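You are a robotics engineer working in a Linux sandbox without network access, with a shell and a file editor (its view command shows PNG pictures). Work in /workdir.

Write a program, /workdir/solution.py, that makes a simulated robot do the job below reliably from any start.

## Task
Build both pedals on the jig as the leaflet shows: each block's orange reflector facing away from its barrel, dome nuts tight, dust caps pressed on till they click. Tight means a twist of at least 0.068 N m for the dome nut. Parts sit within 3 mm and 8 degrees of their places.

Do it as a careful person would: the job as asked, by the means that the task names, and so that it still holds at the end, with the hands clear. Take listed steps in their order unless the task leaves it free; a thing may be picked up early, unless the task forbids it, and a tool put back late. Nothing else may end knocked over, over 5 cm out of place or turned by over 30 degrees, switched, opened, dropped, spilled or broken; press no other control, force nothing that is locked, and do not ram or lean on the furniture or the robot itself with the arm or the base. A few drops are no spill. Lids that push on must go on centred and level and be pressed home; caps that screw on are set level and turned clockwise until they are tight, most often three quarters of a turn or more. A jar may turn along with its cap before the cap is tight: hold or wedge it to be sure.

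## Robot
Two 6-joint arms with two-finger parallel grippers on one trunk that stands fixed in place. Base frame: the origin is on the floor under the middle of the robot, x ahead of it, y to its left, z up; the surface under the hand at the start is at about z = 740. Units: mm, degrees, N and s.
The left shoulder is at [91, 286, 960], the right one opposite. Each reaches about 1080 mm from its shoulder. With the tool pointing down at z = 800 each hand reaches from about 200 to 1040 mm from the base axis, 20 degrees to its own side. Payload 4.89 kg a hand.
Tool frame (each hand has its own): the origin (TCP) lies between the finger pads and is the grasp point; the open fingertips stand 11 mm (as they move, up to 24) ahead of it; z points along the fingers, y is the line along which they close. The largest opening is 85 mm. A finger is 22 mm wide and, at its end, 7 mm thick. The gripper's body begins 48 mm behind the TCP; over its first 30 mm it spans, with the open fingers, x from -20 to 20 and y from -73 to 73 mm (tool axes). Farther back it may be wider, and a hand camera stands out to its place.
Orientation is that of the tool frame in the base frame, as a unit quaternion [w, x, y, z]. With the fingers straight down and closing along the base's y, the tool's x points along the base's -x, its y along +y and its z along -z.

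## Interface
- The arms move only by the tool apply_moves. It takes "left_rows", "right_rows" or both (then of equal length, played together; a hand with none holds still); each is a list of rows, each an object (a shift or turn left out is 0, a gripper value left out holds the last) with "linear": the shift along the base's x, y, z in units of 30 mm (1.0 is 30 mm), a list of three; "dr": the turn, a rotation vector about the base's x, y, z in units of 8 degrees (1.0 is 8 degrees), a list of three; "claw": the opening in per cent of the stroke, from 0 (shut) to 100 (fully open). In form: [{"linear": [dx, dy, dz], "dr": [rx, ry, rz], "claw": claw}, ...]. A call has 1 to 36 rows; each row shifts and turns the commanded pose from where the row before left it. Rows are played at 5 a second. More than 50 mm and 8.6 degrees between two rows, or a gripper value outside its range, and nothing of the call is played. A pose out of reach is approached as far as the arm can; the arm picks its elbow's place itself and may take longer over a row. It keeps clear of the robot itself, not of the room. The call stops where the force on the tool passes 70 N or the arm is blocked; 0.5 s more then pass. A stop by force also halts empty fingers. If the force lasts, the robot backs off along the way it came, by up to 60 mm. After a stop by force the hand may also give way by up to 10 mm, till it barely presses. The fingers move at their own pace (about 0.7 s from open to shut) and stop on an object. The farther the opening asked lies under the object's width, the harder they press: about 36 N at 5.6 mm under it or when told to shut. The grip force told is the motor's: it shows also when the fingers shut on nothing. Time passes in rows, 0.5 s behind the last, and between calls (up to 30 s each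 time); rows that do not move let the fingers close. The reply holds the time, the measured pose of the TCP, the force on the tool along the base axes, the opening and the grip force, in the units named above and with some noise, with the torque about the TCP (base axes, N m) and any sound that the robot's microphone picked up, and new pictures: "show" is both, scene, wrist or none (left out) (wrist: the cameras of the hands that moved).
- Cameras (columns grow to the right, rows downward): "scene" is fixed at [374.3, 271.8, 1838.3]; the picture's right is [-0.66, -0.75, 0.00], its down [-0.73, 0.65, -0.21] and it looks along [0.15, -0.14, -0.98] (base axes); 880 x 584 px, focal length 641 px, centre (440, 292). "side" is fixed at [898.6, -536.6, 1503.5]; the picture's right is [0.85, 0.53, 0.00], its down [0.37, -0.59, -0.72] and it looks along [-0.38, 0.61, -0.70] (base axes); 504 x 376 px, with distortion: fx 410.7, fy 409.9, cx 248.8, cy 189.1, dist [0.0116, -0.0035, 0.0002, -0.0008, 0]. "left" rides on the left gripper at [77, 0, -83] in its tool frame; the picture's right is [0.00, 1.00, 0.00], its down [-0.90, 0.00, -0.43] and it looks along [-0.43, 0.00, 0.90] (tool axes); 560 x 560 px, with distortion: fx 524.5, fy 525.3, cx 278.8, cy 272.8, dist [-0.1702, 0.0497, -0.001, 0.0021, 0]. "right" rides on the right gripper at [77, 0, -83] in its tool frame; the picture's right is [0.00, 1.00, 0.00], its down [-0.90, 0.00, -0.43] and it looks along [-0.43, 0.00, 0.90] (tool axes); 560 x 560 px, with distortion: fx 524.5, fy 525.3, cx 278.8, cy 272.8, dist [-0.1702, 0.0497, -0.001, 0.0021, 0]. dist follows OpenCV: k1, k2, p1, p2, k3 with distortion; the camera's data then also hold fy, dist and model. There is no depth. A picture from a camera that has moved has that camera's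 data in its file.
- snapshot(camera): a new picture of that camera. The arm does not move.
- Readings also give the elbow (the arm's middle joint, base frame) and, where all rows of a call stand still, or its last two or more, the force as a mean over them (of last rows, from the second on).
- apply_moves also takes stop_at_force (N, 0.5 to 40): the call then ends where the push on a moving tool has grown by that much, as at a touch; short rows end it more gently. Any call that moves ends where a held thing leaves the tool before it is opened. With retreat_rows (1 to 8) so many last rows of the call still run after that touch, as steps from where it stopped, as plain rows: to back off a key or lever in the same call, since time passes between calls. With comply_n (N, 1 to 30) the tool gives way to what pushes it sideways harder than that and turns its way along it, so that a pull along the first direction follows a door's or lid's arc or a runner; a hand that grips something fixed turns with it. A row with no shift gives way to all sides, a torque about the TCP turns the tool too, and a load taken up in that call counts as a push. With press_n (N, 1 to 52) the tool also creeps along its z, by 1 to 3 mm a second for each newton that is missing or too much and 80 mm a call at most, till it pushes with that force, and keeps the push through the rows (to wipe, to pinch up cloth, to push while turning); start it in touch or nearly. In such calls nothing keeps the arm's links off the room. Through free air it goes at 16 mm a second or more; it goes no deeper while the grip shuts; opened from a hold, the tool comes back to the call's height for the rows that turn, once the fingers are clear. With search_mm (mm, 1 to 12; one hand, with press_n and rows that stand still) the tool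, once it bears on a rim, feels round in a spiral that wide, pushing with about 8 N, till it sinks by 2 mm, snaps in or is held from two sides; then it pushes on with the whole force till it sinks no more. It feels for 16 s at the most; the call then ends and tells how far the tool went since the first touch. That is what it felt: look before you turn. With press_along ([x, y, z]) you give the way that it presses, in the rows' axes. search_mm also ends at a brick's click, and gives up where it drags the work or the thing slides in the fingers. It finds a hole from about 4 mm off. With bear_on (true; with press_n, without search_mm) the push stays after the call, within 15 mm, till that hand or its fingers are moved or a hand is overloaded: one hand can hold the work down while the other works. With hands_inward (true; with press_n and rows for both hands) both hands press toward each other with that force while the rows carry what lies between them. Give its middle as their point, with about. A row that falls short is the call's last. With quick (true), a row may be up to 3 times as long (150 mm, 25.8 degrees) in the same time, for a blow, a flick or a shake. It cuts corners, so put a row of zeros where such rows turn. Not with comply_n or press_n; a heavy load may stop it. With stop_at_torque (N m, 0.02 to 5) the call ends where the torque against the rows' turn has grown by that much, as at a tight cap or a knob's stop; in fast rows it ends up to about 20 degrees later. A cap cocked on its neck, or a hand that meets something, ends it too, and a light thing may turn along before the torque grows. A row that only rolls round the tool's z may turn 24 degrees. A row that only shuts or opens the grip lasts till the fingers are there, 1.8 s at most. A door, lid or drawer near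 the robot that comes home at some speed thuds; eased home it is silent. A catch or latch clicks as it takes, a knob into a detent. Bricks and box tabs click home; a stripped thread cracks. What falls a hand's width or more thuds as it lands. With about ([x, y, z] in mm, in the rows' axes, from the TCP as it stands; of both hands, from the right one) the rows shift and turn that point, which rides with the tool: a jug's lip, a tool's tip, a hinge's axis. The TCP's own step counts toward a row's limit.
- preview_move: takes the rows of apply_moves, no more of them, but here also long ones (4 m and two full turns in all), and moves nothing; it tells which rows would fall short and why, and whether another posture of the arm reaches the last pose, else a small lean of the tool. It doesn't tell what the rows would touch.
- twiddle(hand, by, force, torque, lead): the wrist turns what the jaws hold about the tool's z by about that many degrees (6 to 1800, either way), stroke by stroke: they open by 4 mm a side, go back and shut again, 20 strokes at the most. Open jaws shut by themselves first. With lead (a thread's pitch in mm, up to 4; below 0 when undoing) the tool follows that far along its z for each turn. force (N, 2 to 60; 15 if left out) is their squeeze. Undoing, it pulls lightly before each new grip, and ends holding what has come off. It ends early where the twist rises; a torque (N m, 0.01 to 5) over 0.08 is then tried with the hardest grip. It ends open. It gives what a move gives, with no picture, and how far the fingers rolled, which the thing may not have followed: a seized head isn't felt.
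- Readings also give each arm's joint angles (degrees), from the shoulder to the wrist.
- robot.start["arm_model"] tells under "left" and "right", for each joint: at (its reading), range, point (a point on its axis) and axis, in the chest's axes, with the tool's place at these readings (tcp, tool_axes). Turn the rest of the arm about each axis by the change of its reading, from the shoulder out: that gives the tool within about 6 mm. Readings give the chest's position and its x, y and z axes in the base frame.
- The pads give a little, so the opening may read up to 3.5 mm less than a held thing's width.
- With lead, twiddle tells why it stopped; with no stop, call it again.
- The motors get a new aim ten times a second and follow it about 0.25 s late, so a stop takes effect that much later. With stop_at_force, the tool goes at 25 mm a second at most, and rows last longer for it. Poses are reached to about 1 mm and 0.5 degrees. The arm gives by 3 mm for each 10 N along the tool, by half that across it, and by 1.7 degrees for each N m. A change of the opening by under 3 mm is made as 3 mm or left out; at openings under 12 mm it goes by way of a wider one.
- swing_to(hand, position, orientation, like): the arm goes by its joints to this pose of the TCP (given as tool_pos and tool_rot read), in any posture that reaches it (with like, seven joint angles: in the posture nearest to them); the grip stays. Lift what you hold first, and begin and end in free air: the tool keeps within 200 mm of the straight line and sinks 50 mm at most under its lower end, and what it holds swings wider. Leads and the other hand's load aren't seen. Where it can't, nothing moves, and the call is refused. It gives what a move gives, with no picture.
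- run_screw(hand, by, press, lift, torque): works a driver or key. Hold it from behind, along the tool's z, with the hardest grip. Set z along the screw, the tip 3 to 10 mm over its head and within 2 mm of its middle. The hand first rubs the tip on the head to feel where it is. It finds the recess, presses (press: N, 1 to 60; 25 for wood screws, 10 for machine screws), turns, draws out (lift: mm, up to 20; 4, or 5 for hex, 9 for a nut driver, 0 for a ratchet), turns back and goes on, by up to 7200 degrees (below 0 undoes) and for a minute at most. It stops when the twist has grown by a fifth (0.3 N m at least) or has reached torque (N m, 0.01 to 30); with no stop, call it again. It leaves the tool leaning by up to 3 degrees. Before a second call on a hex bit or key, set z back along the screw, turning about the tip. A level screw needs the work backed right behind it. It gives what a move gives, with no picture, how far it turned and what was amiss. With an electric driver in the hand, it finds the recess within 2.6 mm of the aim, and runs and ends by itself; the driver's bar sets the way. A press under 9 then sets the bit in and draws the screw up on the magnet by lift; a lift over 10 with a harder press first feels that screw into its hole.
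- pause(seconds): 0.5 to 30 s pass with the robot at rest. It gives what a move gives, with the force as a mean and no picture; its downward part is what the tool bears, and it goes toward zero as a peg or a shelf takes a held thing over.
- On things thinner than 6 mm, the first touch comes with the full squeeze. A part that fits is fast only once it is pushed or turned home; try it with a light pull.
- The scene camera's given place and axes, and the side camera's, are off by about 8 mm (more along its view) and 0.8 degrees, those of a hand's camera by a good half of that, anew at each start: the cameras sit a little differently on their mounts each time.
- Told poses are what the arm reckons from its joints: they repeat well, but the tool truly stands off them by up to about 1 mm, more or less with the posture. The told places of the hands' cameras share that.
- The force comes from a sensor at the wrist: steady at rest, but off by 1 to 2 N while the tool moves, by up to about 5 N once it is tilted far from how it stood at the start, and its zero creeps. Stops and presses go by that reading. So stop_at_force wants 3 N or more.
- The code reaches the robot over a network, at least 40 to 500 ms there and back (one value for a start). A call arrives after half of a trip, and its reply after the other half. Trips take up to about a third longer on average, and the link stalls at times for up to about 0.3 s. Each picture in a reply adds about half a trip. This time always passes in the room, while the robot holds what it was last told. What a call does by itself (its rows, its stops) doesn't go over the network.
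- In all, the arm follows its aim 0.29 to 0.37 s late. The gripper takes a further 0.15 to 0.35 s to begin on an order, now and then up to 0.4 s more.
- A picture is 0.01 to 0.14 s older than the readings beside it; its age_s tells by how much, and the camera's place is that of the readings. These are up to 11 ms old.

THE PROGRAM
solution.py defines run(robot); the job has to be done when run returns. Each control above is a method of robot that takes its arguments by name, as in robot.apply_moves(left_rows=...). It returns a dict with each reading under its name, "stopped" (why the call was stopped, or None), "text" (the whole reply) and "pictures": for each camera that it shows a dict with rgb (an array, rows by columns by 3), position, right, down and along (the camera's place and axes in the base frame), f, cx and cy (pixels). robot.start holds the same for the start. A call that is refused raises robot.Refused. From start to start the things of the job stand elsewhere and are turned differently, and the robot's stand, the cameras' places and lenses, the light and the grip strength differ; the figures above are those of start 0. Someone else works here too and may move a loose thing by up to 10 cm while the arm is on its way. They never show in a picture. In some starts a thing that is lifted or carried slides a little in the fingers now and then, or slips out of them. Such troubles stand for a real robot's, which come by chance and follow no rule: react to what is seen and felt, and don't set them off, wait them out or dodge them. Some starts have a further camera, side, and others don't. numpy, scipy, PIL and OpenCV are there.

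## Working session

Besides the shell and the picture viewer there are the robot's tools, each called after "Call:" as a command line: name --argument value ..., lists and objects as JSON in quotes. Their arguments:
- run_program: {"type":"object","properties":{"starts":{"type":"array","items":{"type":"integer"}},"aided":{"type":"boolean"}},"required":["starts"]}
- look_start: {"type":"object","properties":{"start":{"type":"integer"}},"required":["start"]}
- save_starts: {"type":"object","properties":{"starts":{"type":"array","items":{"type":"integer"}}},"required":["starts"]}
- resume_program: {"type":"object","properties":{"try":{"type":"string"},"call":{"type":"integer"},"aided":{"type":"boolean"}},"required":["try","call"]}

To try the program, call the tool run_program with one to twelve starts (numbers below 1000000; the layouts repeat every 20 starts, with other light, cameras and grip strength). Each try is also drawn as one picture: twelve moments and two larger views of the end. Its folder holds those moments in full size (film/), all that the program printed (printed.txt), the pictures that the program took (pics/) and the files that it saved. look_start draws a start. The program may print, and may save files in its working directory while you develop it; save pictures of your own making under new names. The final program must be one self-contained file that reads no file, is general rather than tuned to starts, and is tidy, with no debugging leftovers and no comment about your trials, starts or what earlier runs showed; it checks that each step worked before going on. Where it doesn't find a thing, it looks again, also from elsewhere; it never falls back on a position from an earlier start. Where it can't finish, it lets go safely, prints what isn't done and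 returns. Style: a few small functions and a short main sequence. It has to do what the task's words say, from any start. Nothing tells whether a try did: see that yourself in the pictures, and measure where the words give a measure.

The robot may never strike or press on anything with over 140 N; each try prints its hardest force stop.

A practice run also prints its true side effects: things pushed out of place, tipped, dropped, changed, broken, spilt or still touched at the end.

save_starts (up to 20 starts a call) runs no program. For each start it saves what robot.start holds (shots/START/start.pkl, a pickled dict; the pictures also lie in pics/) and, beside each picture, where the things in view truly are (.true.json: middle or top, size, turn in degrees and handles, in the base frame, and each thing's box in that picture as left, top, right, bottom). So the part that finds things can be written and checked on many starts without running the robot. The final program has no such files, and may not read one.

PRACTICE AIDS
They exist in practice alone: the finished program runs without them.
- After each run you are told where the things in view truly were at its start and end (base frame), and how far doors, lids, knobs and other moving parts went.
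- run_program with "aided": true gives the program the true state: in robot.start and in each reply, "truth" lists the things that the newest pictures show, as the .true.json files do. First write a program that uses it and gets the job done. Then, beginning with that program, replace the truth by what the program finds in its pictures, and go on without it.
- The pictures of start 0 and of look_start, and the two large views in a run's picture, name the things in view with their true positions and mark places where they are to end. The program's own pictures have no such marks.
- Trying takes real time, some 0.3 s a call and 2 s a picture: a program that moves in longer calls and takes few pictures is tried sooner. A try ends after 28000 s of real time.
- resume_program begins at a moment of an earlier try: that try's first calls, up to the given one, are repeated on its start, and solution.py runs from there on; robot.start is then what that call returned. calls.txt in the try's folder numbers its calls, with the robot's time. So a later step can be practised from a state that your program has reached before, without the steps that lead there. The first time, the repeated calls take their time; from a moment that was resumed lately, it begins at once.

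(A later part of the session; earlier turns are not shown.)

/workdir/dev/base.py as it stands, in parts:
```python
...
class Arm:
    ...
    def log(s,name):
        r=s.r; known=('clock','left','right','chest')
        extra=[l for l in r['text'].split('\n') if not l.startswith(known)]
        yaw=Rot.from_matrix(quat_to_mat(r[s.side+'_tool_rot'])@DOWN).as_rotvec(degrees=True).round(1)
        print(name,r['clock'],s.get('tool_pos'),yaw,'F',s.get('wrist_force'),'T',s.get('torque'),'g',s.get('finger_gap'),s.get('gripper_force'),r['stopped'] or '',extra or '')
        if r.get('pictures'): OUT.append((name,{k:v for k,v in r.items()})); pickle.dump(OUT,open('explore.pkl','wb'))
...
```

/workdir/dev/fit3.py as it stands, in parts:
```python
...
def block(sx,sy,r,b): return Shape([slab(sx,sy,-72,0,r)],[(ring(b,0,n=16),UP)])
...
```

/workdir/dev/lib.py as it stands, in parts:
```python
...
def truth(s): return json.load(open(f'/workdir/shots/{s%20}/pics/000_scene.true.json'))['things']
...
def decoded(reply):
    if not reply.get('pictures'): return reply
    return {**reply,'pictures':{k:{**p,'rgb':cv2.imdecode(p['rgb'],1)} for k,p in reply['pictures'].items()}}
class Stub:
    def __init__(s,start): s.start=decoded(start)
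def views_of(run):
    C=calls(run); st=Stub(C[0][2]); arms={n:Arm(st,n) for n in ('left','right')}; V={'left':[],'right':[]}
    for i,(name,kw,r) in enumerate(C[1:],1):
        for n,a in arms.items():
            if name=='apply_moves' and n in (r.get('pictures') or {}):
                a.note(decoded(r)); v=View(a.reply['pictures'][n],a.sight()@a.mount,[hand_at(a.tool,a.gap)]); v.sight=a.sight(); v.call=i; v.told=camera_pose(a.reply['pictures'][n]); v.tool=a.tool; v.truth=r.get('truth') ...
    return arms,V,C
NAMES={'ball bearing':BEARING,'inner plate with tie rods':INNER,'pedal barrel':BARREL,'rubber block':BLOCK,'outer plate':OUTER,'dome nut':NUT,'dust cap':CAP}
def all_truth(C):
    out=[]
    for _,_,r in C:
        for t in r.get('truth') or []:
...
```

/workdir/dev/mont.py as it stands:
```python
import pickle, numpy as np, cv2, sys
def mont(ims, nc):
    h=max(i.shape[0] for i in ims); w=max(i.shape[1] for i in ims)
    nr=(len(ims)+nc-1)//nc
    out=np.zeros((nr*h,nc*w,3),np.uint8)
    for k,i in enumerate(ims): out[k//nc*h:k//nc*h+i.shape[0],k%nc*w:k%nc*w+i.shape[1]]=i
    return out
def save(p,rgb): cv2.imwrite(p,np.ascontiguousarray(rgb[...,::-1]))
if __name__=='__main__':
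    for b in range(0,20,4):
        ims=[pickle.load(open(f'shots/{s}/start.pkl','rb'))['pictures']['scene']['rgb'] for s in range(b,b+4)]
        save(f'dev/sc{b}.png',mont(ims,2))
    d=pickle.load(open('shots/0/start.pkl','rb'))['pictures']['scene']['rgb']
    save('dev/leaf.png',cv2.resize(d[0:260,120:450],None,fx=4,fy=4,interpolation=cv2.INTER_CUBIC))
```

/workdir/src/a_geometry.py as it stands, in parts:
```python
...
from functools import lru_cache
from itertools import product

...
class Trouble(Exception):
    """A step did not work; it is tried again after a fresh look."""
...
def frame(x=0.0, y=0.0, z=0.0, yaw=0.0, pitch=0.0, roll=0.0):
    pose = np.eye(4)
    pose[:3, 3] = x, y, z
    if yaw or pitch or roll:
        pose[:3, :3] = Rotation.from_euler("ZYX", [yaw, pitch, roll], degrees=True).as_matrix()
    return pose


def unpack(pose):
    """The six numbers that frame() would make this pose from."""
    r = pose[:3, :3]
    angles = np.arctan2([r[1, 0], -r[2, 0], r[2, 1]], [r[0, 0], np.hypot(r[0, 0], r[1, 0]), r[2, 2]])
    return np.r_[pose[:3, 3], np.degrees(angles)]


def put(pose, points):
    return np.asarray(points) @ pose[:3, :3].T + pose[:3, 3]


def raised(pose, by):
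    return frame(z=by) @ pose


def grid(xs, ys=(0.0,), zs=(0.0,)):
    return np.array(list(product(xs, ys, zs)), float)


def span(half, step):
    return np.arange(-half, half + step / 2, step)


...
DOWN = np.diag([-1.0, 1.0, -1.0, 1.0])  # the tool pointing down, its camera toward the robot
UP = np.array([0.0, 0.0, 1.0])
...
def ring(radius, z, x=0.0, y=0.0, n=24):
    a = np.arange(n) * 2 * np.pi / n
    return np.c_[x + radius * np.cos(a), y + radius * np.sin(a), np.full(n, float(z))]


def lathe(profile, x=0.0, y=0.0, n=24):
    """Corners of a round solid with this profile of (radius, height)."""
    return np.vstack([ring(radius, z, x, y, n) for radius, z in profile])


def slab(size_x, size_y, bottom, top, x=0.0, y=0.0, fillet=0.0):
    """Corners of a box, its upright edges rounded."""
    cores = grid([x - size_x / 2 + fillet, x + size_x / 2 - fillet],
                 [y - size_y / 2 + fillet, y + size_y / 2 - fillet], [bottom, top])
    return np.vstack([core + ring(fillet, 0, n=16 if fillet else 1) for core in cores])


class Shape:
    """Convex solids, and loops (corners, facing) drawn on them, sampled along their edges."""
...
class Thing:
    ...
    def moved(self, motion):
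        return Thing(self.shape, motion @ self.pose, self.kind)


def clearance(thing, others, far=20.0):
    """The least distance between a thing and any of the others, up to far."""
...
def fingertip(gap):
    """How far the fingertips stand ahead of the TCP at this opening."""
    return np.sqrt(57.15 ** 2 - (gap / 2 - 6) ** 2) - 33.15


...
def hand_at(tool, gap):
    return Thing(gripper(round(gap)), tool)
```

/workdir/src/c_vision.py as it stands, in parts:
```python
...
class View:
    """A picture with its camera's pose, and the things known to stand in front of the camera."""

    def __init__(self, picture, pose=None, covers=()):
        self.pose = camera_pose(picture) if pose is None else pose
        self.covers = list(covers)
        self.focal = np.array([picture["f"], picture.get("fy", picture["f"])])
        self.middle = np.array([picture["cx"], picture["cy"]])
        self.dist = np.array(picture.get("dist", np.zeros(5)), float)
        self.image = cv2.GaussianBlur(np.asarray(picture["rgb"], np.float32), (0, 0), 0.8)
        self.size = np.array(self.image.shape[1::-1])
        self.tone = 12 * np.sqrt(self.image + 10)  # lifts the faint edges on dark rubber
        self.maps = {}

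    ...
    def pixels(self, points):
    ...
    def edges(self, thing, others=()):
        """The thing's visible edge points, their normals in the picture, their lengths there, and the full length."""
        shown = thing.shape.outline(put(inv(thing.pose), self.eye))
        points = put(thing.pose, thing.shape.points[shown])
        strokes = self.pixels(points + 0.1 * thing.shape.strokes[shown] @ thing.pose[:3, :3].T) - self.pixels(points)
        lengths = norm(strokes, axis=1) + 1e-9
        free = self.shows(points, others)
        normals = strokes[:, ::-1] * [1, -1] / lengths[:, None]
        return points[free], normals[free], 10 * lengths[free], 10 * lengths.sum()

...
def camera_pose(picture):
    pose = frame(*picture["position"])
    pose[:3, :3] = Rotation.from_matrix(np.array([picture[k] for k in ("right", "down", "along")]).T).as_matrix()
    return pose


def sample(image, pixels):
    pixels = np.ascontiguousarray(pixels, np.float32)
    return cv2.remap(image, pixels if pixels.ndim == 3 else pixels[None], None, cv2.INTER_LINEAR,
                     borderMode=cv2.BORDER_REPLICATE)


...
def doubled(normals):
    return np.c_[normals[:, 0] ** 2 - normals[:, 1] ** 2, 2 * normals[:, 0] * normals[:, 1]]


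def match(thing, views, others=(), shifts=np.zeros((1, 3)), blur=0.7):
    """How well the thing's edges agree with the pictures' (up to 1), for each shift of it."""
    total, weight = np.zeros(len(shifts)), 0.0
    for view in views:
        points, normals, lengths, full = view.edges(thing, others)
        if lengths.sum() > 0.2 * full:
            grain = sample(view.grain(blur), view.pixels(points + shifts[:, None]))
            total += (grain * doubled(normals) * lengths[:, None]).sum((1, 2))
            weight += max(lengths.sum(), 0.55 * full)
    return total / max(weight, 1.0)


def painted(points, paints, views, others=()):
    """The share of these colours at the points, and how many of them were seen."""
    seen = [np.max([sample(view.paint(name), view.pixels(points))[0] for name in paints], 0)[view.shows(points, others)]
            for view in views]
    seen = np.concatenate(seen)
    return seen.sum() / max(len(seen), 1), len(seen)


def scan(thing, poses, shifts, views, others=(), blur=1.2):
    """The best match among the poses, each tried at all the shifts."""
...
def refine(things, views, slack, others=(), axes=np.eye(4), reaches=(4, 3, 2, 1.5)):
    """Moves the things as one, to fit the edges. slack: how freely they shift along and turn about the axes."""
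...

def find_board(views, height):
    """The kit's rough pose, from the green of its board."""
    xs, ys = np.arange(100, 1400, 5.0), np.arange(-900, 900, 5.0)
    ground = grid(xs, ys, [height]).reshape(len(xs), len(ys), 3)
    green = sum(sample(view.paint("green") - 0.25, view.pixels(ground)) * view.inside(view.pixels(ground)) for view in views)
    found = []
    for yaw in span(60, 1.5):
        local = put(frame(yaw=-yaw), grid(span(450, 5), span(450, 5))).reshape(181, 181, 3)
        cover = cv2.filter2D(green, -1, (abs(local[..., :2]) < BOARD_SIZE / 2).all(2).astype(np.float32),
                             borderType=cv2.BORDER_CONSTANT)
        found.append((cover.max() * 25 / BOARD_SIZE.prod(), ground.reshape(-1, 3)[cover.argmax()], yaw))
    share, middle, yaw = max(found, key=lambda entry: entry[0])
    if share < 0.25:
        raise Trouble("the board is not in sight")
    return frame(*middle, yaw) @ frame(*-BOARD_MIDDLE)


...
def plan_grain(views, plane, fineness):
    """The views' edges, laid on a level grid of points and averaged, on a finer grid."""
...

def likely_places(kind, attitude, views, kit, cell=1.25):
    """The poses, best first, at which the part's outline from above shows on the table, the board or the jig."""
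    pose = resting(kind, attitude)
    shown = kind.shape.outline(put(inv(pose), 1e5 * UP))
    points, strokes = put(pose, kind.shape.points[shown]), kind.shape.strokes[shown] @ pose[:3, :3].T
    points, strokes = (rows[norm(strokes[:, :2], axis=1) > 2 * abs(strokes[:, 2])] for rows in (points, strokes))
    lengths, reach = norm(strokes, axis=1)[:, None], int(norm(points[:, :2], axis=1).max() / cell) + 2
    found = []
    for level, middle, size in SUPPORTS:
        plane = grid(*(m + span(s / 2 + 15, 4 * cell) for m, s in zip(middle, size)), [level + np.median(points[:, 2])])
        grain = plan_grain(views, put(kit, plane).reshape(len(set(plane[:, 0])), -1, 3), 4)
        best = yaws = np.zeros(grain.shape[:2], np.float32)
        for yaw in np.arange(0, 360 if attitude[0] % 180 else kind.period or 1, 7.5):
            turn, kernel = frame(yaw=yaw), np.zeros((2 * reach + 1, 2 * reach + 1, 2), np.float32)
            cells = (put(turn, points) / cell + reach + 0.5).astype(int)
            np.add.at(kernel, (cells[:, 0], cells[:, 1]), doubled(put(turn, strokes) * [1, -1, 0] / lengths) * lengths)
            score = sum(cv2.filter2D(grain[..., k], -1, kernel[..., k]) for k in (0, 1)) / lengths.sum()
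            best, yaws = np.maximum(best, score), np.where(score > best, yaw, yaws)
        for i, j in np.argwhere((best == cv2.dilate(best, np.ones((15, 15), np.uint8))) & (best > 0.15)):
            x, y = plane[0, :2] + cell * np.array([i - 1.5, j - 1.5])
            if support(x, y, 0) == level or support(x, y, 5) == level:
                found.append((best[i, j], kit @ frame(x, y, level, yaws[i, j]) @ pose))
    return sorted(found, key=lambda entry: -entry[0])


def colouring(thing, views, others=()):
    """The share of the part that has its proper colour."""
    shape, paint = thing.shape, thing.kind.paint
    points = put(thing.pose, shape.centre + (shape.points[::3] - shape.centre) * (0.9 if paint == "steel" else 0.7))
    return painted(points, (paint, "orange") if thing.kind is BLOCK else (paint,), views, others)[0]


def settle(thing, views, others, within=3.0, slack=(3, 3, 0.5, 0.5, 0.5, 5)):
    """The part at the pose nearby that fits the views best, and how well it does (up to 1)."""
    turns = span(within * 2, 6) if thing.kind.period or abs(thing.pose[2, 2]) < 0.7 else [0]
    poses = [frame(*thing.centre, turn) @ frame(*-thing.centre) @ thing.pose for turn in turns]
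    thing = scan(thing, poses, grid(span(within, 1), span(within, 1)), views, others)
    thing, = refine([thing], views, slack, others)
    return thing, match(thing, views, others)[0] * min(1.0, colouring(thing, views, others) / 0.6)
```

```bash
cd /workdir && cat > src/b_parts.py <<'EOF'


# ---------------------------------------------------------------- the kit

TABLE_HEIGHT, BOARD_THICKNESS = 740.0, 14.0
BOARD_SIZE, BOARD_MIDDLE = np.array([326.0, 810.0]), np.array([-37.0, 0.0])
JIG_TOP, SPINDLE_Y, SPINDLE_TOP = 32.0, 75.0, 141.0
ROD_Y, ROD_TOP = 31.0, 134.5
SPINDLE = [(5.5, 36), (5.5, SPINDLE_TOP - 4), (2.8, SPINDLE_TOP)]
JIG = Thing(Shape([slab(60.4, 250, 27, JIG_TOP)]
                  + [lathe(p, 0, y) for y in (-SPINDLE_Y, SPINDLE_Y) for p in (SPINDLE, [(9, 30), (9, 39.5)])]
                  + [slab(7, 10.5, 30, 52.5, x, y) for x in (-17.7, 17.7) for y in (-102.8, 102.8)], step=4), frame())
PLINTH = Thing(Shape([slab(89.5, 259, 0, 29)], step=6), frame())
RESTS = Thing(Shape([solid * [1, side, 1] for side in (-1, 1) for solid in (
    *(slab(50, 8, 0, 8, x, y) for x, y in ((-80, 208), (-80, 242), (80, 205), (80, 255))),
    *(slab(9.5, 39, 0, 8, x, 78) for x in (-51.3, 51.3)), slab(39, 7, 0, 8, 0, 137),
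    *(lathe([(r, 0), (r, h)], x, y, 8) for r, h, x, y in (
        (9, 7, -125, 70), (4.5, 16, -125, 70), (4.5, 8, -150, 200), (4.5, 8, -150, 260),
        (2.5, 15, 0, 200), (2.5, 15, 0, 265), (5, 22, 80, 340))))], step=4), frame())
GROUND = Thing(Shape([slab(*BOARD_SIZE, -40, 0, *BOARD_MIDDLE), slab(3000, 3000, -60, -BOARD_THICKNESS)], step=200), frame())
LEAFLET = Thing(Shape([np.vstack([slab(150, 421, -15, -14, 220), slab(4, 421, 243, 244, 290)])], step=8), frame())
SUPPORTS = (JIG_TOP, (0, 0), (70, 255)), (0.0, BOARD_MIDDLE, BOARD_SIZE), (-BOARD_THICKNESS, (30, 0), (760, 1300))


def support(x, y, margin=0.0):
    """The height of the jig, the board or the table at this spot."""
    return next((level for level, middle, size in SUPPORTS
                 if (abs(np.subtract((x, y), middle)) < np.divide(size, 2) + margin).all()), -BOARD_THICKNESS)


@dataclass(eq=False)
class Kind:
    """A kind of part. Its frame lies in the middle of its underside; the jaws close along its y."""
    name: str
    shape: Shape
    paint: str  # its colour, see View.paint
    width: float  # between the jaws
    grip: float  # height of the fingertips on it
    period: float  # the turn after which it is gripped the same; 0 for a round part
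    seat: float  # height of its underside in the finished pedal
    offsets: tuple = (0,)  # its places along the pedal, from the spindle; those off the middle are on a rod
    early: float = 0.0  # how far above its seat the hand lets go of it
    rests: tuple = ()  # where it waits on the left half of the board, as (x, y, z, yaw)
    lying: tuple = ()  # its other stable attitudes, as (pitch, roll)
    plain: float = 0.5  # the least match at which it counts as seen


ROD = [(3, 2), (3, 86), (1.6, 87.5)]
BARREL_END = [(11, 0), (11, 11), (8, 21)]
DOME = [(4.8, 5)] + [(4.8 * np.cos(a), 8.2 + 4.8 * np.sin(a)) for a in np.radians([0, 22, 44, 66, 85])]
REFLECTOR = grid([12.5], span(4, 4), np.linspace(14, 58, 8))


def holes(height, *circles):
    """The rims of upright holes (radius, x) through a part."""
    return [(ring(radius, z, x), UP if z else -UP) for z in (0, height) for radius, x in circles]


BEARING = Kind("bearing", Shape([lathe([(12, 0), (12, 7)], n=32)], holes(7, (5.8, 0))),
               "brass", 24, 0.0, 0, 39.5, early=38, rests=((-125, 70, 7, 0),))
INNER = Kind("inner plate", Shape([slab(26, 88, 0, 4, fillet=7)] + [lathe(ROD, 0, y, 12) for y in (-ROD_Y, ROD_Y)],
                                  holes(4, (6.1, 0))),
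             "steel", 68, 71.0, 180, 47.0, rests=((80, 230, 8, 0),), lying=((97, 0),))
BARREL = Kind("barrel", Shape([lathe(BARREL_END), lathe([(9, 5), (9, 67)]), lathe([(r, 72 - z) for r, z in BARREL_END])],
                              holes(72, (6, 0))),
              "steel", 22, 55.0, 0, 51.0, lying=((90, 0),))
BLOCK = Kind("block", Shape([slab(24, 24.5, 0, 72, fillet=1.5)], holes(72, (3.5, 0))),
             "black", 24.5, 52.0, 90, 51.0, (ROD_Y, -ROD_Y), lying=((90, 0),))
OUTER = Kind("outer plate", Shape([slab(88, 26, 0, 4, fillet=7)], holes(4, (6.1, 0), (3.5, ROD_Y), (3.5, -ROD_Y))),
             "steel", 26, -0.5, 180, 123.0, rests=((-80, 225, 8, 90),))
NUT = Kind("dome nut", Shape([lathe([(5.77, 0), (5.77, 7)], n=6), lathe(DOME)], step=1.5),
           "steel", 10, 1.3, 60, 127.0, (ROD_Y, -ROD_Y), early=5, rests=((-150, 200, 8, 0), (-150, 260, 8, 0)),
           lying=((90, 90),), plain=0.25)
CAP = Kind("dust cap", Shape([lathe([(10.4, 0), (10.4, 13.7), (7.8, 17)], n=32)]),
           "blue", 21, 5.0, 0, 127.5, early=2, lying=((90, 0), (180, 0)))
STEPS = (BEARING, INNER, BARREL, BLOCK, OUTER, NUT, CAP)
EOF
python - <<'EOF'
p='/workdir/src/c_vision.py'; s=open(p).read()
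s=s.replace('''    def __init__(self, picture, pose=None, covers=()):
        self.pose = camera_pose(picture) if pose is None else pose
        self.covers = list(covers)
''','''    def __init__(self, picture, pose, covers=()):
        self.pose, self.covers = pose, list(covers)
''')
s=s.replace('''their lengths there, and the full length."""''','''their lengths there, and their share."""''')
s=s.replace("10 * lengths[free], 10 * lengths.sum()","10 * lengths[free], free.mean()")
s=s.replace('''    total, weight = np.zeros(len(shifts)), 0.0
    for view in views:
        points, normals, lengths, full = view.edges(thing, others)
        if lengths.sum() > 0.2 * full:
            grain = sample(view.grain(blur), view.pixels(points + shifts[:, None]))
            total += (grain * doubled(normals) * lengths[:, None]).sum((1, 2))
            weight += max(lengths.sum(), 0.55 * full)
    return total / max(weight, 1.0)
''','''    total, length, seen = np.zeros(len(shifts)), 1e-9, 0.0
    for view in views:
        points, normals, lengths, share = view.edges(thing, others)
        if share:
            grain = sample(view.grain(blur), view.pixels(points + shifts[:, None]))
            total += (grain * doubled(normals) * lengths[:, None]).sum((1, 2))
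            length, seen = length + lengths.sum(), seen + share
    return total / length * min(1.0, seen / 0.4)
''')
s=s.replace("def likely_places(kind, attitude, views, kit, cell=1.25):","def likely_places(kind, attitude, views, cell=1.25):")
s=s.replace("plan_grain(views, put(kit, plane).reshape(","plan_grain(views, plane.reshape(").replace("kit @ frame(x, y, level, yaws[i, j]) @ pose","frame(x, y, level, yaws[i, j]) @ pose")
s=s.replace('''def find_board(views, height):
    """The kit's rough pose, from the green of its board."""
''','''def find_board(pictures):
    """The kit's rough pose in the base frame, from the green of its board."""
    views = [View(picture, camera_pose(picture)) for picture in pictures]
''').replace("grid(xs, ys, [height])","grid(xs, ys, [TABLE_HEIGHT + BOARD_THICKNESS])")
s=s.replace('''def settle(thing, views, others, within=3.0, slack=(3, 3, 0.5, 0.5, 0.5, 5)):''','''def belief(thing, views, others=()):
    return match(thing, views, others)[0] * min(1.0, colouring(thing, views, others) / 0.6)


def settle(thing, views, others, within=3.0, slack=(3, 3, 0.5, 0.5, 0.5, 5)):''')
s=s.replace('''    """The part at the pose nearby that fits the views best, and how well it does (up to 1)."""''','''    """The part at the pose nearby that fits the views best."""''')
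s=s.replace('''    thing, = refine([thing], views, slack, others)
    return thing, match(thing, views, others)[0] * min(1.0, colouring(thing, views, others) / 0.6)
''','''    return refine([thing], views, slack, others)[0]
''')
s='\n\n'+s
open(p,'w').write(s)
EOF
cat > src/d_arm.py <<'EOF'


# ---------------------------------------------------------------- moving

class Arm:
    """One arm: its latest readings, its moves and its camera."""
    STROKE, WRIST, KNUCKLE, SIDESTEP, LENGTH = 85.0, 242.0, 100.0, 133.8, 817.0

    def __init__(self, robot, name, kit):
        self.robot, self.name, self.side = robot, name, 1 if name == "left" else -1
        self.kit = kit  # the kit's pose in the base frame, as this arm reckons it
        self.base = np.add(robot.start["chest position"], robot.start["arm_model"][name]["point"][0])
        self.reply, self.heard = robot.start, ""
        self.mount = inv(self.sight(robot.start)) @ camera_pose(robot.start["pictures"][name])

    def read(self, name):
        return np.array(self.reply[f"{self.name}_{name}"], float)

    @property
    def gap(self):
        return float(self.read("finger_gap"))

    @property
    def tool(self):
        pose = frame(*self.read("tool_pos"))
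        pose[:3, :3] = Rotation.from_quat(np.roll(self.read("tool_rot"), -1)).as_matrix()
        return inv(self.kit) @ pose

    def sight(self, reply):
        """The TCP with the told axes of the camera, which are finer than those of the tool."""
        pose = camera_pose(reply["pictures"][self.name])
        pose[:3, 3] = reply[f"{self.name}_tool_pos"]
        return pose

    def posture(self, tool):
        """For this pose of the tool: the arm's spare length, and the twist of its last joint."""
        tool = self.kit @ tool
        wrist = tool[:3, 3] - self.WRIST * tool[:3, 2] - self.base
        heading = np.arctan2(wrist[1], wrist[0]) + self.side * np.arcsin(min(1, self.SIDESTEP / norm(wrist[:2])))
        across = np.array([-np.sin(heading), np.cos(heading), 0])
        ahead = np.cross(tool[:3, 2], across)
        forearm_end = wrist + self.side * self.SIDESTEP * across - self.KNUCKLE * ahead / norm(ahead)
        return self.LENGTH - norm(forearm_end), -np.degrees(np.arctan2(*across @ tool[:3, :2]))

    def reaches(self, *tools):
        return all(spare > 12 and abs(twist) < 160 for spare, twist in map(self.posture, tools))

    def drawn_in(self, tool):
        """The nearest pose to this one that the arm reaches."""
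        tool = tool @ frame(yaw=self.posture(tool)[1] - np.clip(self.posture(tool)[1], -150, 150))
        inward = put(inv(self.kit), self.base)[:2] - tool[:2, 3]
        while self.posture(tool)[0] < 20:
            tool = frame(*10 * inward / norm(inward)) @ tool
        return tool

    def rows(self, start, end, step, turn):
        """Rows from one pose to another, the wrist turning the way that it can."""
        twist = self.posture(end)[1] - self.posture(start)[1]
        if abs(twist) > 100:
            halfway = frame(*(end - start)[:3, 3] / 2) @ start @ frame(yaw=-twist / 2)
            return self.rows(start, halfway, step, turn) + self.rows(halfway, end, step, turn)
        start, end = self.kit @ start, self.kit @ end
        shift = (end - start)[:3, 3]
        spin = Rotation.from_matrix(end[:3, :3] @ start[:3, :3].T).as_rotvec(degrees=True)
        n = int(np.ceil(max(norm(shift) / step, norm(spin) / turn) - 1e-6))
        return [{"linear": list(shift / n / 30), "dr": list(spin / n / 8)} for _ in range(n)]

    def play(self, rows, **options):
        """Plays the rows; returns why they were stopped, if they were."""
        for i in range(0, max(len(rows), 1), 36):
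            self.reply = self.robot.apply_moves(**{f"{self.name}_rows": rows[i:i + 36] or [{}]}, **options)
            self.heard += str(self.reply.get("heard", ""))
            if self.reply["stopped"]:
                break
        return self.reply["stopped"]

    def move(self, *poses, step=45.0):
        """Moves through free air."""
        starts = (self.tool, *poses)
        stopped = self.play([row for a, b in zip(starts, poses) for row in self.rows(a, b, step, 8.0)])
        if stopped:
            raise Trouble(stopped)

    def feel(self, pose, step=5.0, force=5.0):
        """Moves gently; true if something was touched on the way."""
        return bool(self.play(self.rows(self.tool, pose, step, 8.0), stop_at_force=force))

    def travel(self, target, hanging=30.0):
        """Moves over the spindles and in front of the leaflet; hanging: how far hand or load reach below the TCP."""
        over = [self.drawn_in(raised(pose, max(0.0, CRUISE + hanging - pose[2, 3]))) for pose in (self.tool, target)]
        front = [frame(x=min(0.0, 125 - pose[0, 3])) @ pose for pose in over]
        self.move(over[0], *front, over[1], target)

    def jaws(self, gap):
        if abs(gap - self.gap) > 1:
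            self.play([{"claw": 100 * min(gap, self.STROKE) / self.STROKE}])

    def holds(self, kind):
        return abs(self.gap - kind.width) < 2.5 and self.read("gripper_force") > 8

    def view(self, reply):
        gap, camera = reply[f"{self.name}_finger_gap"], inv(self.kit) @ self.sight(reply)
        tool = camera @ inv(self.sight(self.robot.start)) @ self.kit @ self.start_tool
        return View(reply["pictures"][self.name], camera @ self.mount, [hand_at(tool, gap)])

    def look(self, pose=None):
        if pose is not None:
            self.travel(self.drawn_in(pose))
        self.play([], show="wrist")
        return self.view(self.reply)
EOF
```

```text
(no output)
```

```bash
cd /workdir && python - <<'EOF'
p='/workdir/src/d_arm.py'; s=open(p).read()
s=s.replace('''    @property
    def tool(self):
        pose = frame(*self.read("tool_pos"))
        pose[:3, :3] = Rotation.from_quat(np.roll(self.read("tool_rot"), -1)).as_matrix()
        return inv(self.kit) @ pose
''','''    @property
    def tool(self):
        return self.tool_in(self.reply)

    def tool_in(self, reply):
        pose = frame(*reply[f"{self.name}_tool_pos"])
        pose[:3, :3] = Rotation.from_quat(np.roll(reply[f"{self.name}_tool_rot"], -1)).as_matrix()
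        return inv(self.kit) @ pose
''')
s=s.replace('''        gap, camera = reply[f"{self.name}_finger_gap"], inv(self.kit) @ self.sight(reply)
        tool = camera @ inv(self.sight(self.robot.start)) @ self.kit @ self.start_tool
        return View(reply["pictures"][self.name], camera @ self.mount, [hand_at(tool, gap)])
''','''        hand = hand_at(self.tool_in(reply), reply[f"{self.name}_finger_gap"])
        return View(reply["pictures"][self.name], inv(self.kit) @ self.sight(reply) @ self.mount, [hand])
''')
s=s.replace('''
class Arm:''','''
CRUISE = SPINDLE_TOP + 25  # nothing on the bench but the leaflet is this high


class Arm:''')
s+='''
    def park(self):
        aside = inv(self.kit) @ frame(330, self.side * 520, self.kit[2, 3] + 300) @ DOWN
        if norm((self.tool - aside)[:3, 3]) > 20:
            self.travel(aside)


def aim(target, at, yaw=0.0, pitch=0.0):
    """The pose of the tool that has the target at this point of the tool frame."""
    return frame(*target, yaw, pitch) @ DOWN @ frame(*-np.array(at, float))


def calibrate(arm):
    """Finds how the camera truly sits on the hand, from all-round views of an outer plate."""
    def fitted(plate, view, within):
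        plate = scan(plate, [plate.pose], grid(span(within, 2), span(within, 2)), [view], blur=2.0)
        return refine([plate], [view], (10, 10, 10, 3, 3, 5), reaches=(6, 4, 3, 2, 1.5, 1.5))[0]

    def misses(state):
        for view, sight in zip(views, sights):
            view.pose = sight @ arm.mount @ frame(*state[:6])
        return np.ravel([view.pixels(put(plate.pose @ frame(*state[6:]), OUTER.shape.corners)) for view in views]) - seen

    side, (x, y, z, _) = arm.side, OUTER.rests[0]
    view = arm.look(aim((x, side * y, z), (-40, 0, 270)))
    plates = [fitted(Thing(OUTER.shape, pose, OUTER), view, 4) for pose in likely_places(OUTER, (0, 0), [view])[:5]]
    plate = max(plates, key=lambda plate: belief(plate, [view]), default=None)
    if not plate or belief(plate, [view]) < 0.65:
        raise Trouble("no outer plate in sight")
    shots = [(view, plate)]
    for at, yaw, pitch in (((-40, 0, 125), 0, -28), ((0, 0, 125), 0, 28), ((0, 40, 130), -80, 0), ((-60, -70, 240), -80, 0),
                           ((-90, 60, 240), 110, 0), ((0, -40, 130), 110, 0)):
        arm.move(arm.drawn_in(aim(plate.centre, at, side * yaw, pitch)))
        view = arm.look()
        shots.append((view, fitted(plate, view, 20)))
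    views, plates = zip(*[(view, plate) for view, plate in shots if belief(plate, [view]) > 0.6])
    sights = [view.pose @ inv(arm.mount) for view in views]
    seen = np.ravel([view.pixels(put(plate.pose, OUTER.shape.corners)) for view, plate in zip(views, plates)])
    fit = least_squares(misses, np.zeros(10), loss="soft_l1", f_scale=0.5)
    if len(views) < 6 or fit.fun.std() > 1.5:
        raise Trouble("the views of the outer plate disagree")
    arm.mount = arm.mount @ frame(*fit.x[:6])
'''
open(p,'w').write(s)
p='/workdir/src/c_vision.py'; s=open(p).read()
s=s.replace("    return sorted(found, key=lambda entry: -entry[0])","    return [pose for _, pose in sorted(found, key=lambda entry: -entry[0])]")
open(p,'w').write(s)
EOF
cat > src/e_bench.py <<'EOF'


# ---------------------------------------------------------------- knowing where things are

@dataclass(eq=False)
class Pedal:
    pose: np.ndarray  # under its spindle, turned as its inner plate is
    parts: list = field(default_factory=list)

    def place(self, kind, offset):
        """The pose that a part has in this pedal; a block's reflector faces outward."""
        return self.pose @ frame(0, offset, kind.seat, {OUTER: 90, BLOCK: 90 * np.sign(offset)}.get(kind, 0))

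    def measure(self, views, others):
        """Finds the spindle and the pedal's turn about it anew."""
        jig, = refine([JIG.moved(frame(*self.pose[:2, 3] - self.spindle))], views, (1, 1, 0, 0, 0, 0), [*others, *self.parts])
        self.shift(frame(*jig.pose[:2, 3] + self.spindle - self.pose[:2, 3]))
        if len(self.parts) > 1:
            parts = refine(self.parts, views, (0.4, 0.4, 0, 0, 0, 3), others, reaches=(8, 6, 4, 3, 2, 1.5))
            self.shift(parts[0].pose @ inv(self.parts[0].pose))

    @property
    def spindle(self):
        return np.array([0.0, SPINDLE_Y * np.sign(self.pose[1, 3])])

    def shift(self, motion):
        for thing in (self, *self.parts):
            thing.pose = motion @ thing.pose


class Bench:
    """The arms, the loose parts as last seen, and the pedals as far as they are built."""

    def __init__(self, robot):
        kit = find_board(robot.start["pictures"].values())
        self.arms = [Arm(robot, name, kit) for name in ("left", "right")]
        self.pedals = [Pedal(frame(y=y)) for y in (SPINDLE_Y, -SPINDLE_Y)]
        self.leaflet, self.loose = LEAFLET, []
        self.lost_at = None  # where the part that is missing was last
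        self.bumps = []  # tool poses at which the hand met something unforeseen

    def things(self, *but):
        fitted = [part for pedal in self.pedals for part in pedal.parts]
        return [thing for thing in (JIG, PLINTH, RESTS, self.leaflet, *self.loose, *fitted) if thing not in but]

    def missing(self, kind):
        return 2 * len(kind.offsets) - sum(thing.kind is kind for thing in self.things())

    def use(self, arm):
        """Gives this arm the bench to itself."""
        self.arms[arm is self.arms[0]].park()
        return arm

    def nearest_arm(self, point):
        return self.use(max(self.arms, key=lambda arm: arm.posture(frame(*point[:2], 250) @ DOWN)[0]))

    def overview(self, arm):
        """Pictures of the arm's half of the board, with the readings."""
        replies = []
        for x, y, yaw in ((-100, 90, 0), (-100, 290, 0), (-100, 470, 0), (0, 420, -80), (40, 380, 0), (0, 200, 80)):
            arm.look(frame(x, arm.side * y, 260, arm.side * yaw) @ DOWN)
            replies.append(arm.reply)
        return replies

    def survey(self):
        """Calibrates each arm against the kit, then finds the leaflet and all the parts."""
        views = []
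        for arm in self.arms:
            self.use(arm).jaws(arm.STROKE)
            calibrate(arm)
            replies = self.overview(arm)
            near = [arm.view(reply) for reply in replies]
            rests = scan(RESTS, [frame(yaw=yaw) for yaw in (-1.5, 0, 1.5)], grid(span(24, 2), span(24, 2), span(6, 6)),
                         near[:2], blur=2.0)
            rests, _ = refine([rests, JIG.moved(rests.pose)], near, (5, 5, 5, 0, 0, 1), reaches=(6, 4, 3, 2, 1.5))
            if match(JIG.moved(rests.pose), near) < 0.3:
                raise Trouble("the jig is not in sight")
            arm.kit = arm.kit @ rests.pose
            views += [arm.view(reply) for reply in replies]
        self.leaflet = scan(LEAFLET, [frame(y=y) for y in span(150, 50)], grid(span(16, 2), span(24, 2)), views, blur=2.0)
        self.loose = []
        for kind in STEPS:
            for (x, y, z, yaw), side in product(kind.rests, (1, -1)):
                part = settle(Thing(kind.shape, frame(x, side * y, z, yaw), kind), views, self.things(), 1)
                if belief(part, views, self.things()) > kind.plain:
                    self.loose.append(part)
        for kind in STEPS:
            self.detect(kind, views)

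    def detect(self, kind, views):
        """Notes the parts of this kind that are missing and show in the views."""
        def free(part):
            pegged = kind in (BLOCK, BARREL) and part.pose[2, 2] > 0.9
            return clearance(part, self.things(RESTS if pegged else None), 0) > -3

        found, others = [], self.things()
        for attitude in ((0, 0), *kind.lying):
            if sum(score > 0.65 for score, _ in found) < self.missing(kind):
                parts = (Thing(kind.shape, pose, kind) for pose in likely_places(kind, attitude, views)[:150])
                parts = islice((part for part in parts if free(part) and colouring(part, views, others) > 0.4), 10)
                found += [(belief(part, views, others), part) for part in (settle(p, views, others) for p in parts)]
        for score, part in sorted(found, key=lambda entry: -entry[0]):
            if score > kind.plain and self.missing(kind) and free(part):
                self.loose.append(part)

    def views_round(self, point, yaws=(0, 120, -120)):
        """Views of a point from several sides, taken as they are asked for."""
        arm = self.nearest_arm(point)
        arm.jaws(arm.STROKE)
        for yaw in yaws:
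            yield arm.look(aim((*point[:2], 0), (-45, 0, 210), yaw))

    def find(self, kind):
        """The loose parts of this kind; if one is missing, it is looked for where it was, then everywhere."""
        if self.missing(kind) and self.lost_at is not None:
            self.detect(kind, list(self.views_round(self.lost_at)))
        self.lost_at = None
        if not any(part.kind is kind for part in self.loose):
            views = []
            for arm in self.arms:
                self.use(arm).jaws(arm.STROKE)
                views += [arm.view(reply) for reply in self.overview(arm)]
                views += [arm.look(frame(x, arm.side * y, 260) @ DOWN) for x, y in ((-260, 120), (-260, 380), (-60, 600))]
            self.detect(kind, views)
        return [part for part in self.loose if part.kind is kind]

    def lose(self, part, why):
        self.loose.remove(part)
        self.lost_at = part.centre
        raise Trouble(f"the {part.kind.name} {why}")

    def recheck(self, part, views):
        """Measures a loose part again."""
        others = self.things(part)
        seen = settle(part, views, others, 6)
        if belief(seen, views, others) < 0.8 * part.kind.plain:
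            self.lose(part, "is not where it was")
        part.pose = seen.pose

    def face_reflector(self, block):
        """Turns the block's frame so that its x points out of the reflector."""
        views, faces = [], [block.pose @ frame(yaw=yaw) for yaw in (0, 90, 180, 270)]
        for view in self.views_round(block.centre, (0, 120, -120, 60, -60, 180)):
            views.append(view)
            self.recheck(block, views)
            faces = [block.pose @ frame(yaw=yaw) for yaw in (0, 90, 180, 270)]
            looks = [painted(put(face, REFLECTOR), ("orange",), [v for v in views if put(inv(face), v.eye)[0] > 45], self.things())
                     for face in faces]
            shown = [face for face, (share, count) in zip(faces, looks) if count >= 6 and share > 0.5]
            unseen = [face for face, (share, count) in zip(faces, looks) if count < 10]
            if len(shown or unseen) == 1:
                block.pose = (shown or unseen)[0]
                return
        raise Trouble("the block's reflector does not show")
EOF
cat > src/f_hands.py <<'EOF'


# ---------------------------------------------------------------- handling parts

@dataclass
class Plan:
    arm: Arm
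    start: np.ndarray  # the part's pose, turned end for end if that suits better
    grip: np.ndarray  # the tool's pose in the part's frame
    goal: np.ndarray
    opening: float


def hanging(kind):
    """How far a held part can reach below the TCP."""
    return kind.grip + fingertip(kind.width) + 5


def plan(bench, part, goals, leans=(0, 20, -20, 45, -45)):
    """The best way to take the part and bring it to one of the goals, or None."""
    kind, others, rooms = part.kind, [GROUND, *bench.things(part)], {}

    def room(tool, opening):
        key = tool.round(1).tobytes(), opening
        if key not in rooms:
            hand = hand_at(tool @ frame(z=fingertip(kind.width) - fingertip(opening)), opening)
            rooms[key] = clearance(hand, others, 8.0)
        return rooms[key]

    def effort(arm, tool):
        key = tool.round(1).tobytes(), arm.name
        if key not in rooms:
            over = raised(tool, CRUISE + hanging(kind) - tool[2, 3])
            bumps = sum(norm((tool - bump) @ [0, 20, 20, 1]) < 12 for bump in bench.bumps)
            outward = put(tool, [0, 0, -100])[:2] - (-100, 150 * arm.side)
            rooms[key] = (abs(arm.posture(tool)[1]) / 90 + norm(outward) / 100 + 5 * bumps
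                          if tool[2, 2] < -0.65 and arm.reaches(tool, over) else np.inf)
        return rooms[key]

    starts = [part.pose]
    if kind in (BARREL, BLOCK, BEARING, OUTER):
        starts.append(part.pose @ frame(z=kind.shape.corners[:, 2].max(), roll=180))
    ways = []
    for yaw, lean, lift in product(np.arange(0, 360, kind.period or 15), leans, (0, 2)):
        grip = frame(z=kind.grip + lift + 4, yaw=yaw, pitch=lean) @ DOWN @ frame(z=4 - fingertip(kind.width))
        for arm, start in product(bench.arms, starts):
            first = abs(lean) / 8 + lift + effort(arm, start @ grip)
            if first < np.inf:
                ways += [(first + effort(arm, goal @ grip) + narrow / 3, Plan(arm, start, grip, goal, kind.width + 14 - narrow))
                         for goal, narrow in product(goals, (0, 6))]
    best, least = None, np.inf
    for cost, way in sorted(ways, key=lambda entry: entry[0]):
        if cost >= least:
            break
        spare = room(way.start @ way.grip, way.opening), room(way.goal @ way.grip, kind.width + 8)
        cost += sum(12 / max(gap, 0.1) - 1.5 for gap in spare)
        if min(spare) > 0.7 and cost < least:
            best, least = way, cost
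    return best


def take(bench, part, way):
    """Looks at the part from just above, grips it, and returns its pose in the tool frame."""
    arm, kind = bench.use(way.arm), part.kind
    part.pose, planned = way.start, way.start @ way.grip
    arm.jaws(arm.STROKE)
    arm.travel(raised(planned, max(135 - planned[2, 3], 50)))
    bench.recheck(part, [arm.look()])
    tool = part.pose @ way.grip
    if norm((tool - planned) @ [0, 20, 0, 1]) > 4:
        raise Trouble(f"the {kind.name} has shifted")
    arm.jaws(way.opening)
    arm.move(raised(tool, arm.tool[2, 3] - tool[2, 3]))
    if arm.feel(tool) and arm.tool[2, 3] > tool[2, 3] + 2:
        bench.bumps.append(tool)
        raise Trouble(f"the hand met something beside the {kind.name}")
    arm.jaws(0)
    if not arm.holds(kind):
        arm.jaws(way.opening)
        bench.lose(part, "is not in the fingers")
    bench.loose.remove(part)
    x, _, z = put(inv(arm.tool), tool[:3, 3])
    held = Thing(kind.shape, frame(x, 0, z) @ inv(way.grip), kind)
    arm.move(raised(arm.tool, 25), step=8)
    return held


def let_go(arm, kind, rise):
    arm.jaws(kind.width + 8)
    arm.move(raised(arm.tool, rise), step=20)


def put_aside(bench, part):
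    """Stands the part up on a free spot of the board that both arms reach."""
    def space(spot):
        return clearance(Thing(part.shape, frame(*spot), part.kind), bench.things(part), 45) - norm(spot - [-150, 0, 0]) / 20

    spot = max(grid((-170, -140, -100), span(300, 20)), key=space)
    way = plan(bench, part, [frame(*spot, yaw) for yaw in range(0, 360, 30)])
    if not way:
        raise Trouble(f"the {part.kind.name} cannot be got at")
    held = take(bench, part, way)
    tool = way.goal @ inv(held.pose)
    way.arm.travel(raised(tool, 110), hanging(part.kind))
    way.arm.move(raised(tool, 20), step=20)
    way.arm.feel(raised(tool, -4), step=2, force=4)
    bench.loose.append(Thing(part.shape, way.goal, part.kind))
    let_go(way.arm, part.kind, 60)


def thread(bench, arm, held, pedal, offset, turn):
    """Lowers the held part on to its spindle or rod, and returns its pose there."""
    kind = held.kind
    entry = (ROD_TOP if offset else SPINDLE_TOP) - kind.seat

    def tool_at(height):
        return raised(pedal.place(kind, offset) @ turn, height) @ inv(held.pose)

    def height():
        return (arm.tool @ held.pose)[2, 3] - kind.seat

    arm.travel(tool_at(entry + 30), hanging(kind))
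    for _ in range(3):
        view = arm.look()
        part, = refine([held.moved(arm.tool)], [view], (2, 0.2, 0.7, 0.3, 2, 3 if kind is INNER else 0.3), axes=arm.tool)
        held.pose = inv(arm.tool) @ part.pose
        pedal.measure([view], [part, *bench.things(JIG, *pedal.parts)])
        for _ in range(3):
            arm.move(tool_at(entry + 4), step=15)
            if norm((arm.tool - tool_at(0))[:2, 3]) < 0.5:
                break
        if not arm.feel(tool_at(max(entry - 9, kind.early + 1.5)), step=1.5):
            if height() > kind.early + 6:
                arm.feel(tool_at(kind.early + 4))
            arm.feel(tool_at(kind.early - 3), step=1)
        if height() < kind.early + 1.8:
            return pedal.place(kind, offset) @ turn
        arm.move(tool_at(entry + 30), step=15)
    raise Trouble(f"the {kind.name} does not go on")


def tighten(arm, nut):
    """Runs the nut down stroke by stroke, then turns it on in small steps till the twist is well past tight."""
    def twist(readings):
        return np.mean([(arm.play([]), arm.read("torque")[2])[1] for _ in range(readings)])

    def turned(tool, angle, sink=0.0):
        return frame(*nut[:2, 3], -sink, -angle) @ frame(*-nut[:2, 3]) @ tool

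    lowest, zero = NUT.seat + NUT.grip + fingertip(NUT.width) + 0.4, twist(3)
    for stroke in range(14):
        angle = 20 * ((arm.posture(arm.tool)[1] + 152) // 20)
        start, sink = arm.tool, np.clip(arm.tool[2, 3] - lowest, 0, angle / 360)
        poses = [turned(start, a, sink * a / angle) for a in np.arange(0, angle + 1, 20)]
        rows = [row for a, b in zip(poses, poses[1:]) for row in arm.rows(a, b, 5, 20 if stroke else 8)]
        if arm.play(rows, stop_at_torque=0.07):
            for _ in range(int(min(20, (arm.posture(arm.tool)[1] + 165) // 4))):
                arm.play([{"dr": [0, 0, -0.5]}])
                if twist(3) - zero > 0.115 or arm.gap > NUT.width + 1.1:
                    return
        yaw = unpack(arm.tool @ DOWN)[3]
        back = 60 * ((152 - arm.posture(arm.tool)[1]) // 60)
        height = max(arm.tool[2, 3] - 0.3, lowest)
        arm.jaws(NUT.width + 8)
        arm.play([{"dr": [0, 0, 2.5]}] * int(back // 20))
        arm.move(frame(*nut[:2, 3], height, yaw + back) @ DOWN)
        arm.jaws(0)
        if not arm.holds(NUT):
            raise Trouble("the dome nut is not on its rod")
    raise Trouble("the dome nut does not get tight")


def press(arm, cap):
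    """Pushes the cap down with the shut fingertips, a little harder each time, till it clicks."""
    arm.jaws(0)
    top = frame(*cap[:2, 3], CAP.seat + 17 + fingertip(0), unpack(arm.tool @ DOWN)[3]) @ DOWN
    arm.move(arm.drawn_in(raised(top, 8)), step=15)
    zero = arm.read("wrist_force")[2]
    arm.feel(raised(top, -3), step=1.5)
    while "snap" not in arm.heard and arm.read("wrist_force")[2] - zero < 58 and arm.tool[2, 3] > top[2, 3] - 4:
        arm.play([{"linear": [0, 0, -1.5 / 30]}])
    arm.move(raised(top, 40), step=15)
    if "snap" not in arm.heard:
        raise Trouble("the dust cap does not click")


def fit(bench, kind, pedal, offset):
    """Fetches a part and puts it into its place in the pedal."""
    place = pedal.place(kind, offset)
    parts = sorted(bench.find(kind), key=lambda part: norm(part.centre - place[:3, 3]))
    if not parts:
        raise Trouble(f"no {kind.name} is in sight")
    part, way = parts[0], None
    if abs(part.pose[2, 2]) > 0.7:
        if kind is BLOCK:
            bench.face_reflector(part)
        turns = [0] if kind is BLOCK else np.arange(0, 360, 180 if kind.period == 180 else 30)
        goals = [raised(place @ frame(yaw=turn), kind.early) for turn in turns]
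        way = plan(bench, part, goals, (0,) if kind is NUT else (0, 20, -20))
    if not way:
        put_aside(bench, part)
        raise Trouble(f"the {kind.name} had to be put down on the way")
    arm = way.arm
    arm.heard = ""
    held = take(bench, part, way)
    pose = thread(bench, arm, held, pedal, offset, inv(raised(place, kind.early)) @ way.goal)
    if kind is NUT:
        tighten(arm, pose)
    let_go(arm, kind, SPINDLE_TOP + 20 - kind.seat - kind.grip)
    if kind is CAP and "snap" not in arm.heard:
        press(arm, pose)
    arm.jaws(arm.STROKE)
    pedal.parts.append(Thing(kind.shape, pose, kind))
    view = arm.look(aim(pedal.pose[:3, 3], (-25, 0, 215), unpack(arm.tool @ DOWN)[3]))
    pedal.measure([view], bench.things(JIG, *pedal.parts))
    print("  seated", belief(pedal.parts[-1], [view], bench.things(pedal.parts[-1])), unpack(pedal.pose))


def square(bench, pedal):
    """Turns the pedal back in line with the jig, by closing the jaws on its outer plate."""
    way = plan(bench, next(part for part in pedal.parts if part.kind is OUTER), [frame(*pedal.pose[:2, 3], OUTER.seat, 90)], (0, 20, -20))
    arm, tool = bench.use(way.arm), way.goal @ way.grip
    arm.jaws(way.opening)
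    arm.travel(raised(tool, 30))
    arm.feel(tool)
    arm.jaws(0)
    let_go(arm, OUTER, 40)


def persist(bench, step, *details):
    for _ in range(8):
        try:
            return step(bench, *details)
        except Trouble as trouble:
            print("TROUBLE", trouble)
            for arm in bench.arms:
                if arm.read("gripper_force") > 8 and arm.gap > 3:
                    raise
                if arm.gap < 3:
                    bench.lost_at = arm.tool[:3, 3]
                    arm.jaws(30)
    raise Trouble("gave up")


def run(robot):
    bench = Bench(robot)
    try:
        persist(bench, Bench.survey)
        for kind in STEPS:
            for pedal, offset in product(bench.pedals, kind.offsets):
                persist(bench, fit, kind, pedal, offset)
        for pedal in bench.pedals:
            persist(bench, square, pedal)
    except Trouble as trouble:
        print("Not done:", trouble)
    for arm in bench.arms:
        arm.park()
EOF
sed -i 's/^from itertools import product/from itertools import islice, product/' src/a_geometry.py
python - <<'EOF'
p='/workdir/src/c_vision.py'; s=open(p).read()
s=s.replace('''    seen = np.concatenate(seen)
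''','''    seen = np.concatenate([[], *seen])
''')
open(p,'w').write(s)
p='/workdir/dev/lib.py'; s=open(p).read()
s=s[:s.index('class Stub')]+s[s.index('NAMES='):]
s+='''
class Stub:
    def __init__(s,start): s.start=decoded(start)
def true_things(s):
    K=kit(s); out=[]
    for t in truth(s):
        k=NAMES.get(t['name'])
        if not k: continue
        yaw=t['yaw']+(90 if k in (INNER,NUT) else 0)
        p=frame(*t['centre'],yaw,t['tilt'])@frame(*-k.shape.centre)
        out.append(Thing(k.shape,inv(K)@p,k))
    return out
'''
open(p,'w').write(s)
EOF
cd dev; cat > t8.py <<'EOF'
from lib import *
for s in map(int,sys.argv[1:]):
    st=Stub.__new__(Stub); st.start=pickle.load(open(f'../shots/{s}/start.pkl','rb'))
    t0=time.time(); b=Bench(st); print('start',s,unpack(kit(s))[:2],(unpack(b.arms[0].kit)-unpack(kit(s)))[[0,1,3]])
    for a in b.arms: a.kit=kit(s)
    b.loose=true_things(s); o=[]
    for kind in STEPS:
        for pedal,offset in product(b.pedals,kind.offsets):
            place=pedal.place(kind,offset)
            parts=sorted([p for p in b.loose if p.kind is kind],key=lambda part: norm(part.centre-place[:3,3]))
            if parts:
              part=parts[0]
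              for _ in range(2):
                turns = [0] if kind is BLOCK else np.arange(0, 360, 180 if kind.period == 180 else 30)
                way=plan(b,part,[raised(place @ frame(yaw=turn), kind.early) for turn in turns],(0,) if kind is NUT else (0,20,-20)) if abs(part.pose[2,2])>.7 else None
                relay=not way
                if relay: way=plan(b,part,[frame(-150,0,0,yaw) for yaw in range(0,360,30)])
                if not way: o.append(kind.name[:3]+' NONE!!!'); break
                ta,gi=way.start@way.grip,way.goal@way.grip; oth=[GROUND,*b.things(part)]
                o.append('%s%s %s %d/%d l%d o%d c%.0f/%.0f'%('RELAY ' if relay else '',kind.name[:3],way.arm.name[0],unpack(ta@DOWN)[3].round(),unpack(gi@DOWN)[3].round(),np.degrees(np.arccos(-gi[2,2])).round(),way.opening-kind.width,clearance(hand_at(ta,way.opening),oth),clearance(hand_at(gi,kind.width+8),oth)))
                if not relay: break
                part.pose=way.goal
              b.loose.remove(part)
            pedal.parts.append(Thing(kind.shape,place,kind))
    print('   ',' | '.join(o),round(time.time()-t0))
EOF
python t8.py 0 1 6 12 17
```

```text
start 0 [681.4 144.4] [-4.4 -9.4  0. ]/workdir/dev/t8.py:20: RuntimeWarning: invalid value encountered in arccos
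  o.append('%s%s %s %d/%d l%d o%d c%.0f/%.0f'%('RELAY ' if relay else '',kind.name[:3],way.arm.name[0],unpack(ta@DOWN)[3].round(),unpack(gi@DOWN)[3].round(),np.degrees(np.arccos(-gi[2,2])).round(),way.opening-kind.width,clearance(hand_at(ta,way.opening),oth),clearance(hand_at(gi,kind.width+8),oth)))
Traceback (most recent call last):
  File "/workdir/dev/t8.py", line 20, in <module>
    o.append('%s%s %s %d/%d l%d o%d c%.0f/%.0f'%('RELAY ' if relay else '',kind.name[:3],way.arm.name[0],unpack(ta@DOWN)[3].round(),unpack(gi@DOWN)[3].round(),np.degrees(np.arccos(-gi[2,2])).round(),way.opening-kind.width,clearance(hand_at(ta,way.opening),oth),clearance(hand_at(gi,kind.width+8),oth)))
             ~~~~~~~~~~~~~~~~~~~~~~~~~~~~~~~~~~^~~~~~~~~~~~~~~~~~~~~~~~~~~~~~~~~~~~~~~~~~~~~~~~~~~~~~~~~~~~~~~~~~~~~~~~~~~~~~~~~~~~~~~~~~~~~~~~~~~~~~~~~~~~~~~~~~~~~~~~~~~~~~~~~~~~~~~~~~~~~~~~~~~~~~~~~~~~~~~~~~~~~~~~~~~~~~~~~~~~~~~~~~~~~~~~~~~~~~~~~~~~~~~~~~~~~~~~~~~~~~~~~~~~~~~~~~~~~~~~~~~~~~~~~~~~~~
ValueError: cannot convert float NaN to integer
```

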